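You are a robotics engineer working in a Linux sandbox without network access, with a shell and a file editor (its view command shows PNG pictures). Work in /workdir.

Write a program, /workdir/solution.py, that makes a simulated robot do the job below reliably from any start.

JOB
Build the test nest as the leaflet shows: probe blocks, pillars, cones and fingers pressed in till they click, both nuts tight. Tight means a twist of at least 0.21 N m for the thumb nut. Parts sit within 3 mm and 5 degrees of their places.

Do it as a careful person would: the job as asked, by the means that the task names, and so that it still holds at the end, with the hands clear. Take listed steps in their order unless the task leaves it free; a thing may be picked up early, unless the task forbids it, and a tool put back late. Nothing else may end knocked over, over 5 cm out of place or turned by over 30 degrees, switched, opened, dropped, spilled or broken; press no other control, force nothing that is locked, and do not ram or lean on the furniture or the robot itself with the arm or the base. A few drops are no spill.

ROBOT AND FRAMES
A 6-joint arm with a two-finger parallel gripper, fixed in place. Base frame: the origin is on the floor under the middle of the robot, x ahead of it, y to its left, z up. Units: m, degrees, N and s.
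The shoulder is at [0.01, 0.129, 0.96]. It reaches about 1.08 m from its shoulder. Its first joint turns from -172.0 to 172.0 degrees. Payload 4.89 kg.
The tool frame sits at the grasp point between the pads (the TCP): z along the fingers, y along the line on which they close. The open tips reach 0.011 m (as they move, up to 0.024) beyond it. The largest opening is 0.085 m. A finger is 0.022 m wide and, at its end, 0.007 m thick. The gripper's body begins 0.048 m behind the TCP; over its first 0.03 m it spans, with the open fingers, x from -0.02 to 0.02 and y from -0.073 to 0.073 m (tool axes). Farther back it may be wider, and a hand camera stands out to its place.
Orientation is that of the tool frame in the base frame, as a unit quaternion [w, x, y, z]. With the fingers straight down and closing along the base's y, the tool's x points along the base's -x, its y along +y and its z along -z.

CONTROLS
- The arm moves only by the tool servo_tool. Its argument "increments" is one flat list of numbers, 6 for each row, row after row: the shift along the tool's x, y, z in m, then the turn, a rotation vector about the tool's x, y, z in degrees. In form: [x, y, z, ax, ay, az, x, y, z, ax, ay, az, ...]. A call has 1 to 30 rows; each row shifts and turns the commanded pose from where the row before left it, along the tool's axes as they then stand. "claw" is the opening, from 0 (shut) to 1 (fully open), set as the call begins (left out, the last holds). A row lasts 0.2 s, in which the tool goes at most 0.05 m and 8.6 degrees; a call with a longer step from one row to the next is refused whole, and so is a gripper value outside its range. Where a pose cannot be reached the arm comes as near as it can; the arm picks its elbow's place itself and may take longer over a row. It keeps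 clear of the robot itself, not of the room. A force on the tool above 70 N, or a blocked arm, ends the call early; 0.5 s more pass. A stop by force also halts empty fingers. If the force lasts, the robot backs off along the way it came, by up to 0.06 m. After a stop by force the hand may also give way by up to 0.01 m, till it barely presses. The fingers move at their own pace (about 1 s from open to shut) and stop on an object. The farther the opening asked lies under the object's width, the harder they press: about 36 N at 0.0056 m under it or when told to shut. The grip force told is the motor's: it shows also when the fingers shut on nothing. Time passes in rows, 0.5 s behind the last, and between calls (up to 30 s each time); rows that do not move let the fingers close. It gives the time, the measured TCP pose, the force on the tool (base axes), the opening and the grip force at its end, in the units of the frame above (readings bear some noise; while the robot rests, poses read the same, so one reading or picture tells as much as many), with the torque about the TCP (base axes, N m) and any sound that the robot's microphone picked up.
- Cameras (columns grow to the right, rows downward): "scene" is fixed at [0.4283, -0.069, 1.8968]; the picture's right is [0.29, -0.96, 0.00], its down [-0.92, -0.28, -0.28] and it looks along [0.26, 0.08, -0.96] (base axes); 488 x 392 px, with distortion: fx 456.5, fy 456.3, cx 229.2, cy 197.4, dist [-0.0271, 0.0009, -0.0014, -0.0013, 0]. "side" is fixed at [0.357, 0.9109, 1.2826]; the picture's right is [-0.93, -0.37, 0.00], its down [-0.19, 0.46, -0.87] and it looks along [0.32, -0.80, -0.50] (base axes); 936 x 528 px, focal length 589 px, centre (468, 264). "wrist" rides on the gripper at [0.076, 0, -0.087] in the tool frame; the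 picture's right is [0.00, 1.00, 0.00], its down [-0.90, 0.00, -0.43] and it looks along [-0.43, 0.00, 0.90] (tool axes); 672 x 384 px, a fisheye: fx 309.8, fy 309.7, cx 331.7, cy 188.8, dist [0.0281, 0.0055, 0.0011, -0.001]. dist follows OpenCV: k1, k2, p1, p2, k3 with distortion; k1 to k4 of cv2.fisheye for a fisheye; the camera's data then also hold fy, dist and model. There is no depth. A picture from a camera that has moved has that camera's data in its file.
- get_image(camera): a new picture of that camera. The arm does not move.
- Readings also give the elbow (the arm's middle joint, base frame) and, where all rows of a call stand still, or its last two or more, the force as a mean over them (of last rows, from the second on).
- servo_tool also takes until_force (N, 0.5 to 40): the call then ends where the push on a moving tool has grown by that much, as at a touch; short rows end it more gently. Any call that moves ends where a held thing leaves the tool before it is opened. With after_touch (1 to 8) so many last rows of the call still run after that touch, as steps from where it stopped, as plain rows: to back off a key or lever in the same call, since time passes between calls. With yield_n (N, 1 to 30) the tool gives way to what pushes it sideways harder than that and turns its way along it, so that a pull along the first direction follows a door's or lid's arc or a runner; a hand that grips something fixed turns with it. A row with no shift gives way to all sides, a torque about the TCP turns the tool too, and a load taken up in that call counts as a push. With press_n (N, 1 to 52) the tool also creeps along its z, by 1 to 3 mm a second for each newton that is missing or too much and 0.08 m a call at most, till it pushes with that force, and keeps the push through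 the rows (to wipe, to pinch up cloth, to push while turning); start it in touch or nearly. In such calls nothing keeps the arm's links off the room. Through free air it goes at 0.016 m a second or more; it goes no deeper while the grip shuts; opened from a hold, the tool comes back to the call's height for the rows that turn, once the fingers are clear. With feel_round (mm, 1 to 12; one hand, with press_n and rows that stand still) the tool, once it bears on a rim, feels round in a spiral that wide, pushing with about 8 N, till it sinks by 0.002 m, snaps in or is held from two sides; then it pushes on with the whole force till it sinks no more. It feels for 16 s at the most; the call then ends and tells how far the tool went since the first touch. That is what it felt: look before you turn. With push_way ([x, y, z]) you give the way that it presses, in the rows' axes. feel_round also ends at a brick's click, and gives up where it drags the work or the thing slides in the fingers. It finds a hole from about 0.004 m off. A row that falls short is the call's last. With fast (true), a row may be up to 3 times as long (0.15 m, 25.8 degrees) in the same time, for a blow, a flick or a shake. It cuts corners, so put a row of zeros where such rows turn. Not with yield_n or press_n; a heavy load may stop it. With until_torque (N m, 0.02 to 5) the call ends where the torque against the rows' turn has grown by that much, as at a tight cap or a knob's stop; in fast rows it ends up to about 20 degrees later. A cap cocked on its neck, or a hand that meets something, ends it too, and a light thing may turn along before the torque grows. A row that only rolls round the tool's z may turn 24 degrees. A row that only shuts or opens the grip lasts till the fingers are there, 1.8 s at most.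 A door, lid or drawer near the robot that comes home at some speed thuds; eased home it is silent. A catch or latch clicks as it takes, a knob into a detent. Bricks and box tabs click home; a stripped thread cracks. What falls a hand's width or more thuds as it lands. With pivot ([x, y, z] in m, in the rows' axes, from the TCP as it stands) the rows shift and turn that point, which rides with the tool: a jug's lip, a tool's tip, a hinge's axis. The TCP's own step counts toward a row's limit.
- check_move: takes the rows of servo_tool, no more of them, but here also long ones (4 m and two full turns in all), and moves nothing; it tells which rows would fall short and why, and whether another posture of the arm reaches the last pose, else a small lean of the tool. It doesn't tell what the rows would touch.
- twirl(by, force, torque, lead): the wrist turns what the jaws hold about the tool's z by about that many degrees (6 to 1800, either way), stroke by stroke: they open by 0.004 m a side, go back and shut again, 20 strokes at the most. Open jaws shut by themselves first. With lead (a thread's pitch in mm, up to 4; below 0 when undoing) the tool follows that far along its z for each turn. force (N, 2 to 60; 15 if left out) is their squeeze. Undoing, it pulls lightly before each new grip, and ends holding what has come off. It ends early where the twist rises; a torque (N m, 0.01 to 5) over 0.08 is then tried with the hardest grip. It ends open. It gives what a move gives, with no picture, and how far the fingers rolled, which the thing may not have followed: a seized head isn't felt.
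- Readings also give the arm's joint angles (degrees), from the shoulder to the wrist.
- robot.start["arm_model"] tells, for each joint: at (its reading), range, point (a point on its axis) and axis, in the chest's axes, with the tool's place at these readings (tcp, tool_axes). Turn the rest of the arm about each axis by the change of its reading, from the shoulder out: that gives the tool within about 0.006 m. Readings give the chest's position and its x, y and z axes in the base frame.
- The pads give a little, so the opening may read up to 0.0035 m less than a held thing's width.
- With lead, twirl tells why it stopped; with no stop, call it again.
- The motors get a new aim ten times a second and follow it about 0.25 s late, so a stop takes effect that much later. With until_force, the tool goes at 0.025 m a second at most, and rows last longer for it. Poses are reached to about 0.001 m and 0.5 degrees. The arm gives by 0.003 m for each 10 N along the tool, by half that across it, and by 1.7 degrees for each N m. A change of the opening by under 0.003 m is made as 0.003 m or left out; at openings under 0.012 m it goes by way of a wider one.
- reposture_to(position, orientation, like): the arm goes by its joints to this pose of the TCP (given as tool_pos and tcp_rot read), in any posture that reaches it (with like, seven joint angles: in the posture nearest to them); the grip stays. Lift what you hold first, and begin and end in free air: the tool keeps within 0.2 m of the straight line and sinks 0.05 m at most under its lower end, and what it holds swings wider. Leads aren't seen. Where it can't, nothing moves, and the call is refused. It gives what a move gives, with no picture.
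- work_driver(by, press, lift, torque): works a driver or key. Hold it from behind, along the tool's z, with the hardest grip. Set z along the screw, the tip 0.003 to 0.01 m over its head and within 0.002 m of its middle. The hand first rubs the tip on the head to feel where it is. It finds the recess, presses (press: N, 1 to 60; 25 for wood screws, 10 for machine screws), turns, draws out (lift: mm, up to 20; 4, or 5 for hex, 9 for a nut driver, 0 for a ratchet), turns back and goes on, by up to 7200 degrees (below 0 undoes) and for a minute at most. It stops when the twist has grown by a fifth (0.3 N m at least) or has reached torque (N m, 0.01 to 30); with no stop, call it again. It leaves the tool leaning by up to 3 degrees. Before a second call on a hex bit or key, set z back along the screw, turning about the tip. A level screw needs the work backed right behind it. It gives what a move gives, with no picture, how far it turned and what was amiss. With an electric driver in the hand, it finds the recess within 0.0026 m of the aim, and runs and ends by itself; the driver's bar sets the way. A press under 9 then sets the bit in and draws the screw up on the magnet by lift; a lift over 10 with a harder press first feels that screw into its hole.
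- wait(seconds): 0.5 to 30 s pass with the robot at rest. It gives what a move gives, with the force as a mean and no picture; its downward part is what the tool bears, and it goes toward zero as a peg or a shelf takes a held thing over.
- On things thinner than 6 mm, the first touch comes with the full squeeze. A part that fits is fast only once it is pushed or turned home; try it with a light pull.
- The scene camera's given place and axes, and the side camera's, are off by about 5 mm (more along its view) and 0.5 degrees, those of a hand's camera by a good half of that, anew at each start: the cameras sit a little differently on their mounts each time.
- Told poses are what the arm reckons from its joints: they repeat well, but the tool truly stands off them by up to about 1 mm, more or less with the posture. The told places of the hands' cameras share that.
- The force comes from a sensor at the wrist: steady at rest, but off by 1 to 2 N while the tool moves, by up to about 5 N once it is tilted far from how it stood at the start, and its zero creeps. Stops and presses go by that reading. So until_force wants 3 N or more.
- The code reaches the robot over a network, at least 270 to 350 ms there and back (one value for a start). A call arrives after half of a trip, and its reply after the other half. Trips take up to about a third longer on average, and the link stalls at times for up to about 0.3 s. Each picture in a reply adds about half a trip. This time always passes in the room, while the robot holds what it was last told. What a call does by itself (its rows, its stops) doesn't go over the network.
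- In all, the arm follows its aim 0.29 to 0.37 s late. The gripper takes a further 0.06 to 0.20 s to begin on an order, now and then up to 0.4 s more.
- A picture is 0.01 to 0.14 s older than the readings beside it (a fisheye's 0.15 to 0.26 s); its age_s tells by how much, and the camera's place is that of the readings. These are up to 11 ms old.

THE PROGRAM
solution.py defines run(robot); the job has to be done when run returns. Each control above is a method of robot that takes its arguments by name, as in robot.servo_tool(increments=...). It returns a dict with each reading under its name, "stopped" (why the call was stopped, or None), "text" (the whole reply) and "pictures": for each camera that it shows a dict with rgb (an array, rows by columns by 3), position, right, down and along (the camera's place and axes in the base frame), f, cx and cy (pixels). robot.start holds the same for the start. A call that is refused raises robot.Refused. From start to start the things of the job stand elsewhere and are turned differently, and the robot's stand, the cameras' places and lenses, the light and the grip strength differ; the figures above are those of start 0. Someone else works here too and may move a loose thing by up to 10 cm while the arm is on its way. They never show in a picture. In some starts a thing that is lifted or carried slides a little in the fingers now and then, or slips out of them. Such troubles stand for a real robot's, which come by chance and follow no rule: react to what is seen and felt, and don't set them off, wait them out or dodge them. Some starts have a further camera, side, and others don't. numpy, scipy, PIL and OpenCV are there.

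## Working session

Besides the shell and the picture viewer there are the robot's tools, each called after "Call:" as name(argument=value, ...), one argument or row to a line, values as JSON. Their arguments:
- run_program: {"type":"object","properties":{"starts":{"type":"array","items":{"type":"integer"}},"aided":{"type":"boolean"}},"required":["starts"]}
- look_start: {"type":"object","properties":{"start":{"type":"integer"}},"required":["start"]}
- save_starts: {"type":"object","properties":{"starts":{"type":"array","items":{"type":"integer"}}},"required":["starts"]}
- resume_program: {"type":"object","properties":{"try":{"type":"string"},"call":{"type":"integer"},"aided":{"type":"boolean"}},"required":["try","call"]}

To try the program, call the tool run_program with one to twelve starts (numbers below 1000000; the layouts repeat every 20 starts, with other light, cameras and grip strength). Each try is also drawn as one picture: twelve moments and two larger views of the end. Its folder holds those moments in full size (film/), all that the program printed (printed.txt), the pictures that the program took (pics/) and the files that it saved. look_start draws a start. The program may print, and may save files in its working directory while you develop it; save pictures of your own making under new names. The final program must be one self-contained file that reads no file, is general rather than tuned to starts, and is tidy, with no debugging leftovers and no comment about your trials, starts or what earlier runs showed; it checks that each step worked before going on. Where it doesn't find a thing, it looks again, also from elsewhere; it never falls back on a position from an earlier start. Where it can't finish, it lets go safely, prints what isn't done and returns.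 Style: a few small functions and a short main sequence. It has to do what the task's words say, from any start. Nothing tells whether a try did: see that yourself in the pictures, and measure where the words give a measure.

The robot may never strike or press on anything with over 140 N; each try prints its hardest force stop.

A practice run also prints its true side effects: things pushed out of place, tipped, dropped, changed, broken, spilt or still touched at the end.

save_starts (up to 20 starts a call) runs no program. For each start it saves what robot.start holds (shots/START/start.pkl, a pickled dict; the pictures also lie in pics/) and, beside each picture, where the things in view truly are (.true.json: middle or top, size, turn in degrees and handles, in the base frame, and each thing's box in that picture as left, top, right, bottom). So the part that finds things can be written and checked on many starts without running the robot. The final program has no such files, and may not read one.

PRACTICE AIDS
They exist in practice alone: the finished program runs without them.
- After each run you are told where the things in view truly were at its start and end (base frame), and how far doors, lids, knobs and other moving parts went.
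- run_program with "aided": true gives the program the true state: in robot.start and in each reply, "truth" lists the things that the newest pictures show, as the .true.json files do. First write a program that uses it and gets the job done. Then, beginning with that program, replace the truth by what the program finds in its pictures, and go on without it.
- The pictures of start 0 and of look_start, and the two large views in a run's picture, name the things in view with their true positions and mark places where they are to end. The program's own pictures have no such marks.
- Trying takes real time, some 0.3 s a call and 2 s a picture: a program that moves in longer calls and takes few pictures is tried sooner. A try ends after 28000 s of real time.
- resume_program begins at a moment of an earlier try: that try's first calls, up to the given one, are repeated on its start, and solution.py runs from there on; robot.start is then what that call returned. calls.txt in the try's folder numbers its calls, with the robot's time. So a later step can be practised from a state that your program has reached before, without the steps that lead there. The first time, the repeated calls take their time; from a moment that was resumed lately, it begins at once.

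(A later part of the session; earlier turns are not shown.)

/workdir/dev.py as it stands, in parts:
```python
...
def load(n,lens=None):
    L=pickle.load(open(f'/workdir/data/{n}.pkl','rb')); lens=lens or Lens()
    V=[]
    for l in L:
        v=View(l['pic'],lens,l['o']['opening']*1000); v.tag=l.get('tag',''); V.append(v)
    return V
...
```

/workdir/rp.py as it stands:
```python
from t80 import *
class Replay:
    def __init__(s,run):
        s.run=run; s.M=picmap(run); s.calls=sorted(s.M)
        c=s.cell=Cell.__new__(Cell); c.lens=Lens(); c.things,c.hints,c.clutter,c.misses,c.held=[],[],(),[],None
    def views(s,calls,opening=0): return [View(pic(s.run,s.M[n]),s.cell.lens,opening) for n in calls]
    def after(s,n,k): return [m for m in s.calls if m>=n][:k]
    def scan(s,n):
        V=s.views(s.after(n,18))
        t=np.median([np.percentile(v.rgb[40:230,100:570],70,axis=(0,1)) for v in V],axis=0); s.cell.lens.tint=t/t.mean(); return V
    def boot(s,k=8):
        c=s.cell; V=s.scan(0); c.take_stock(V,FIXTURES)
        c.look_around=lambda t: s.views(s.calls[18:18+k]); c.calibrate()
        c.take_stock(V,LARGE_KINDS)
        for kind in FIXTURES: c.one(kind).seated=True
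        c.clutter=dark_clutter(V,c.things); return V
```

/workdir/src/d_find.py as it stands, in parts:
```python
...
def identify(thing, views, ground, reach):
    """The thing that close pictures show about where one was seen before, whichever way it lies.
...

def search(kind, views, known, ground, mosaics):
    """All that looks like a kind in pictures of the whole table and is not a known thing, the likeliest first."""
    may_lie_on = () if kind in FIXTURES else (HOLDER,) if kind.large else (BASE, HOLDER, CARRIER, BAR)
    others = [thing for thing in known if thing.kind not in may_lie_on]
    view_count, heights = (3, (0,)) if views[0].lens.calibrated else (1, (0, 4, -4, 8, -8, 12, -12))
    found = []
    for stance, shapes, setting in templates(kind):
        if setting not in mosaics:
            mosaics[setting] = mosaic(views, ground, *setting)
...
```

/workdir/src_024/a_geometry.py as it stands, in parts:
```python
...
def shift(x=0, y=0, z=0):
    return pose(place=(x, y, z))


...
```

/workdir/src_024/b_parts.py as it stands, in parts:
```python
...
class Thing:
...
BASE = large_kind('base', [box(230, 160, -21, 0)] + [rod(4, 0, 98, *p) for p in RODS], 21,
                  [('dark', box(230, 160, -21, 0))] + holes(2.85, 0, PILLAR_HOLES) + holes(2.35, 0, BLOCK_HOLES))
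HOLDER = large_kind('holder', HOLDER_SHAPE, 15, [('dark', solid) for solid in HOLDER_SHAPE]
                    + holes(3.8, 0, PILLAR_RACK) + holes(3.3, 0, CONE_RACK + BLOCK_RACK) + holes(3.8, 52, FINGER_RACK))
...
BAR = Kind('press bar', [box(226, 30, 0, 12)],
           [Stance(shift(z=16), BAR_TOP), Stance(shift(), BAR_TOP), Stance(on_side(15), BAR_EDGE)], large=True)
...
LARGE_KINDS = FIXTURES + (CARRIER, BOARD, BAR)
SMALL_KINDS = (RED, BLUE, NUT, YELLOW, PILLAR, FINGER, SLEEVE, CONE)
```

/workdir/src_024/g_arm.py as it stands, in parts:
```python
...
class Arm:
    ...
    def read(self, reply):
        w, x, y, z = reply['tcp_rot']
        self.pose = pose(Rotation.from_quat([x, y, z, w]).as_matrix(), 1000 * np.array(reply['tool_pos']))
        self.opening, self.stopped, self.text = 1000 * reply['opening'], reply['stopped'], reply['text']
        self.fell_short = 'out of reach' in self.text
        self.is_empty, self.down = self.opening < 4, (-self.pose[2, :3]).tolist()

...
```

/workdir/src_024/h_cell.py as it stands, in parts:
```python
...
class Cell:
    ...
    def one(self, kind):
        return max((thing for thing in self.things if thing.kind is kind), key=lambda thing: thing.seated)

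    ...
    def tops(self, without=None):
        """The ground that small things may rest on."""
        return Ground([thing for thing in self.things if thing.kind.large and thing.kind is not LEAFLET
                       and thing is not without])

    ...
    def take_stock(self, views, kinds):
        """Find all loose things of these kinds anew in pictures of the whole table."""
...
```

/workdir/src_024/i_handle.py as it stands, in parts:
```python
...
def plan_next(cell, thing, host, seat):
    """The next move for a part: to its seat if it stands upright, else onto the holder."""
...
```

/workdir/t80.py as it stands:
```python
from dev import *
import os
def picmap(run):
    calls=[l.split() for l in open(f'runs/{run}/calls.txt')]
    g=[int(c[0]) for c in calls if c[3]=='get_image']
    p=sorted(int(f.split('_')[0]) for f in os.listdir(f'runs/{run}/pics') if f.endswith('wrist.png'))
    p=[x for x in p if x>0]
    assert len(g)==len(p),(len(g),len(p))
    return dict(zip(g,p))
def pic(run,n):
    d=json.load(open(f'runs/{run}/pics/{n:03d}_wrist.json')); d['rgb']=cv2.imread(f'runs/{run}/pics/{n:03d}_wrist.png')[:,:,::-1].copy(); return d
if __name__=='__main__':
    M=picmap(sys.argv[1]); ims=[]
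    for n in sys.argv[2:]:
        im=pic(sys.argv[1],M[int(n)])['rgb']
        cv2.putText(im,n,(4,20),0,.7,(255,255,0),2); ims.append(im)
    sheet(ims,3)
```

```bash
cd /workdir; export OMP_NUM_THREADS=1; cat > t84.py <<'E'
from rp import *
R=Replay('024_start158'); c=R.cell
c.lens.mount,c.lens.tint,L,c.clutter,_,_,_=pickle.load(open('data/full_681.pkl','rb')); c.lens.calibrated=True
for first in (714,772,825):
    c.things=[Thing(KINDS[n],KINDS[n].stances[0].marks,T,sc,se) for n,T,sc,se in L]; c.hints=[]
    V=R.scan(first); t0=time.time(); c.take_stock(V,LARGE_KINDS)
    print(first,D(c.one(BAR)),[D(h) for h in c.hints],round(time.time()-t0))
    c.take_stock(V,SMALL_KINDS); print('   ',[D(t) for t in c.things if not t.seated and not t.kind.large])
    b=c.one(BAR); c.things.remove(b); W=R.views([688,690]); f=identify(b,W,c.tops(),9); c.things.append(f); m=plan_next(c,f,BASE,shift(z=73)); print('   ',D(f),m and m.finish.__name__)
E
timeout 500 python t84.py
```

```text
714 press bar [502.7 357.7 761. ] tilt1 sc0.90 [] 3
    ['thumb nut [ 681.8 -255.   754.5] tilt1 sc0.93', 'thumb nut [ 729.8 -411.1  746.1] tilt4 sc0.87', 'finger [659.1 387.  812.9] tilt2 sc0.91', 'finger [659.2 330.7 813.2] tilt5 sc0.90']
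    press bar [502.6 357.4 761.9] tilt0 sc0.89 lower_on
772 press bar [502.9 357.9 761.1] tilt0 sc0.87 [] 3
    ['thumb nut [ 681.5 -254.4  754.7] tilt5 sc0.92', 'thumb nut [ 730.  -410.7  747.1] tilt6 sc0.84', 'finger [659.1 331.2 813.3] tilt2 sc0.94', 'finger [659.7 387.9 812.4] tilt0 sc0.84']
    press bar [502.7 357.4 761.8] tilt0 sc0.89 lower_on
825 press bar [502.7 358.  761.3] tilt0 sc0.90 [] 3
    ['thumb nut [ 681.9 -255.   755.7] tilt4 sc0.92', 'thumb nut [ 728.6 -411.   750.2] tilt6 sc0.88', 'finger [659.  386.9 813. ] tilt1 sc0.95', 'finger [659.1 331.1 813. ] tilt0 sc0.93']
    press bar [502.6 357.4 761.9] tilt0 sc0.89 lower_on
```

```bash
cd /workdir; export OMP_NUM_THREADS=1; cat > t85.py <<'E'
import sys
from rp import *
import dev,rp,t80
new_search=dev.search
src=open('src_024/d_find.py').read(); i=src.index('def search('); ns=dict(vars(dev)); exec(src[i:],ns); old_search=ns['search']
for n in sys.argv[1:]:
    R=Replay(f'024_start{n}'); c=R.cell
    k=0
    calls=''.join(l.split()[3][0] for l in open(f'runs/024_start{n}/calls.txt'))
    after=calls[R.calls[18]-1:]; k=1
    while after[2*k-1:2*k+1]=='sg': k+=1
    V=R.boot(k); a=[(t.kind.name,t.middle,t.score) for t in c.things if not t.seated]; ha=len(c.hints)
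    dev.search=old_search; c.take_stock(V,LARGE_KINDS); dev.search=new_search
    b=[(t.kind.name,t.middle,t.score) for t in c.things if not t.seated]
    print(n,k,[(x[0],round(float(norm(x[1]-y[1])),1),round(x[2],2),round(y[2],2)) for x,y in zip(a,b)],len(a),len(b),ha,len(c.hints),flush=True)
E
(timeout 500 python t85.py 140 142 143 144 145 148 > o0.txt 2>&1 &  timeout 500 python t85.py 150 152 153 156 157 158 > o1.txt 2>&1; wait); cat o0.txt o1.txt; ls runs/024_start140/film
```

```text
140 8 [('carrier plate', 0.0, np.float32(0.8), np.float32(0.8)), ('board', 0.0, np.float32(0.83), np.float32(0.83)), ('press bar', 0.0, np.float32(0.88), np.float32(0.88))] 3 3 0 0
142 8 [('carrier plate', 0.0, np.float32(0.66), np.float32(0.66)), ('board', 0.0, np.float32(0.8), np.float32(0.8)), ('press bar', 0.0, np.float32(0.81), np.float32(0.81))] 3 3 0 0
143 8 [('carrier plate', 0.0, np.float32(0.78), np.float32(0.78)), ('board', 0.0, np.float32(0.83), np.float32(0.83)), ('press bar', 0.0, np.float32(0.87), np.float32(0.87))] 3 3 2 0
144 8 [('carrier plate', 0.0, np.float32(0.72), np.float32(0.72)), ('board', 0.0, np.float32(0.78), np.float32(0.78)), ('press bar', 0.0, np.float32(0.86), np.float32(0.86))] 3 3 1 0
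145 8 [('carrier plate', 0.0, np.float32(0.73), np.float32(0.73)), ('board', 0.0, np.float32(0.83), np.float32(0.83)), ('press bar', 0.0, np.float32(0.78), np.float32(0.78))] 3 3 2 0
148 8 [('carrier plate', 0.0, np.float32(0.68), np.float32(0.68)), ('board', 0.0, np.float32(0.81), np.float32(0.81)), ('press bar', 0.0, np.float32(0.92), np.float32(0.92))] 3 3 1 0
150 8 [('carrier plate', 0.0, np.float32(0.67), np.float32(0.67)), ('board', 0.0, np.float32(0.73), np.float32(0.73)), ('press bar', 0.0, np.float32(0.89), np.float32(0.89))] 3 3 0 0
152 8 [('carrier plate', 0.0, np.float32(0.74), np.float32(0.74)), ('board', 0.0, np.float32(0.81), np.float32(0.81)), ('press bar', 0.0, np.float32(0.78), np.float32(0.78))] 3 3 1 0
153 8 [('carrier plate', 0.0, np.float32(0.75), np.float32(0.75)), ('board', 0.0, np.float32(0.81), np.float32(0.81)), ('press bar', 0.0, np.float32(0.86), np.float32(0.86))] 3 3 1 0
156 8 [('carrier plate', 0.0, np.float32(0.72), np.float32(0.72)), ('board', 0.0, np.float32(0.77), np.float32(0.77)), ('press bar', 0.0, np.float32(0.88), np.float32(0.88))] 3 3 1 0
157 8 [('carrier plate', 0.0, np.float32(0.73), np.float32(0.73)), ('board', 0.0, np.float32(0.84), np.float32(0.84)), ('press bar', 0.0, np.float32(0.88), np.float32(0.88))] 3 3 1 0
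158 8 [('carrier plate', 0.0, np.float32(0.76), np.float32(0.76)), ('board', 0.0, np.float32(0.71), np.float32(0.71)), ('press bar', 0.0, np.float32(0.6), np.float32(0.6))] 3 3 4 4
00_0s.png
01_45s.png
02_126s.png
03_207s.png
04_326s.png
05_510s.png
06_843s.png
07_1046s.png
08_1291s.png
09_1593s.png
10_2010s.png
11_2401s.png
```

```bash
cd /workdir; export OMP_NUM_THREADS=1; cat > t86.py <<'E'
import sys
from rp import *
for n in sys.argv[1:]:
    R=Replay(f'024_start{n}'); c=R.cell
    V=R.boot(8); print(n,D(c.one(HOLDER)),[D(h) for h in c.hints],flush=True)
E
(timeout 500 python t86.py 143 144 148 > o0.txt 2>&1 &  timeout 500 python t86.py 145 152 153 > o1.txt 2>&1; wait); cat o0.txt o1.txt
python - <<'E'
import cv2,glob,numpy as np
ims=[]
for d in sorted(glob.glob('/workdir/runs/024_start*')):
    f=sorted(glob.glob(d+'/film/*.png'))[-1]; im=cv2.imread(f); print(d,im.shape)
E
```

```text
143 holder [704.3 360.9 747.5] tilt0 sc0.84 ['leaflet [857.   -1.7 871.4] tilt0 sc0.36', 'leaflet [336.2  98.5 871.4] tilt0 sc0.28']
144 holder [605.6 208.1 747.5] tilt0 sc0.81 ['leaflet [ 732.5 -303.6  871.4] tilt0 sc0.36']
148 holder [555.7 410.5 747.5] tilt0 sc0.85 ['leaflet [ 791.5 -122.6  871.4] tilt0 sc0.41']
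145 holder [656.2 308.7 747.5] tilt0 sc0.78 ['leaflet [787.2 -49.9 871.4] tilt0 sc0.35', 'leaflet [625.6 138.8 871.4] tilt0 sc0.26']
152 holder [654.3 359.4 747.5] tilt0 sc0.89 ['leaflet [842.5  15.6 871.4] tilt0 sc0.27']
153 holder [656.3 209.4 747.5] tilt0 sc0.77 ['leaflet [620.6  80.9 871.4] tilt0 sc0.30']
/workdir/runs/024_start140 (400, 640, 3)
/workdir/runs/024_start142 (400, 640, 3)
/workdir/runs/024_start143 (400, 640, 3)
/workdir/runs/024_start144 (400, 640, 3)
/workdir/runs/024_start145 (400, 640, 3)
/workdir/runs/024_start148 (400, 640, 3)
/workdir/runs/024_start150 (400, 640, 3)
/workdir/runs/024_start152 (400, 640, 3)
/workdir/runs/024_start153 (400, 640, 3)
/workdir/runs/024_start156 (400, 640, 3)
/workdir/runs/024_start157 (400, 640, 3)
/workdir/runs/024_start158 (400, 640, 3)
```

```bash
cd /workdir; export OMP_NUM_THREADS=1; python - <<'E'
import cv2,glob,numpy as np
ims=[]
for d in sorted(glob.glob('/workdir/runs/024_start*')):
    im=cv2.imread(d+'/film.png'); print(im.shape); break
f=sorted(glob.glob('/workdir/runs/024_start*'))
for d in f:
    im=cv2.imread(sorted(glob.glob(d+'/film/*.png'))[-1]); cv2.putText(im,d[-3:],(5,25),0,.8,(0,255,255),2); ims.append(im)
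cv2.imwrite('v/a.jpg',np.vstack([np.hstack(ims[i:i+3]) for i in range(0,12,3)]),[1,90])
E
```

```text
(1000, 1280, 3)
```

View /workdir/v/a.jpg

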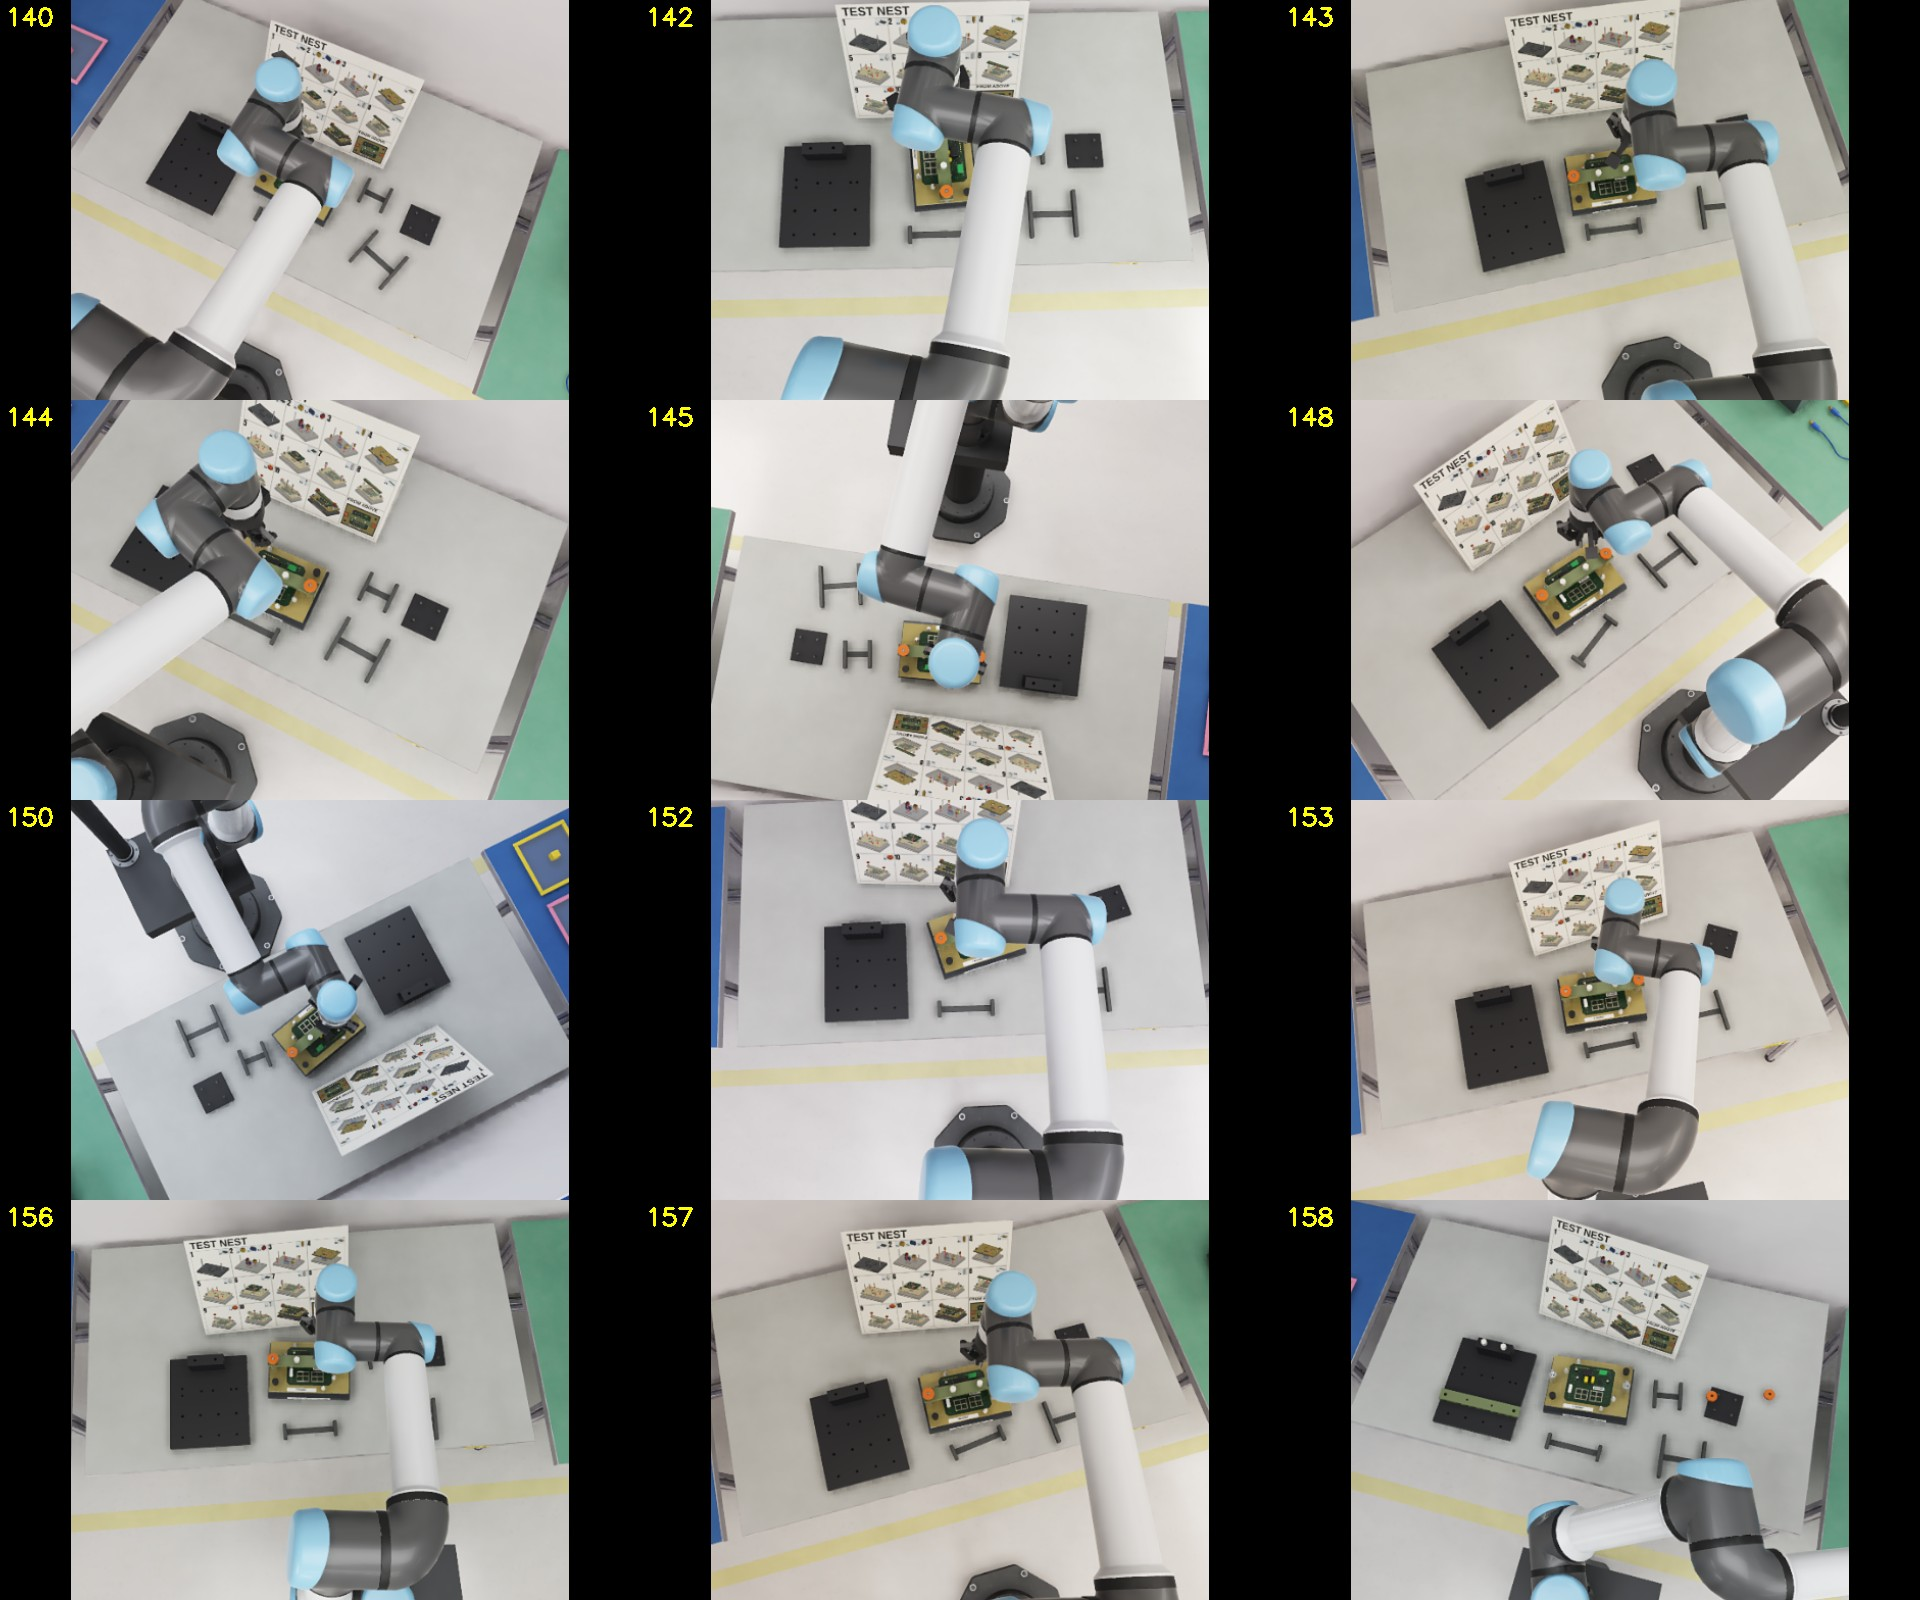

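```bash
cd /workdir; diff final_024.py solution.py; python -m pyflakes solution.py 2>/dev/null; python -c "import solution; print('ok')"; cp solution.py final_025.py; md5sum solution.py; ls runs | sed 's/.*start//' | sort -n | uniq | tr '\n' ' '; df -h . | tail -1
```

```text
665c665
<     One that stands neither in holes nor on its peg is taken to stand on its head.
---
>     One that stands neither in holes nor on its peg is taken to stand on its head. The bar's top is its upper face.
669c669,670
<     if is_upright(found) and not ground.takes(found, 4) and not is_balanced(found, ground):
---
>     on_head = is_upright(found) and not ground.takes(found, 4) and not is_balanced(found, ground)
>     if on_head or found.kind is BAR and found.pose[2, 2] < 0:
730c731,732
<     others = [thing for thing in known if kind.large or thing.kind not in (BASE, HOLDER, CARRIER, BAR)]
---
>     may_lie_on = () if kind in FIXTURES else (HOLDER,) if kind.large else (BASE, HOLDER, CARRIER, BAR)
>     others = [thing for thing in known if thing.kind not in may_lie_on]
ok
9436bf5cb3d41d52640599394171bc28  solution.py
0 1 2 3 4 5 6 7 8 9 10 11 12 13 14 15 16 17 18 19 20 21 22 23 24 25 27 30 31 33 34 36 37 38 39 41 42 45 46 47 48 49 51 52 53 54 55 56 57 58 60 62 63 64 65 68 70 71 76 77 78 79 80 81 83 86 87 89 91 92 93 94 95 98 100 102 103 104 105 108 110 112 113 116 117 118 121 123 124 126 127 128 129 131 133 134 135 139 140 142 143 144 145 148 150 152 153 156 157 158 /dev/vda        252G   22G   60G  27% /
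```

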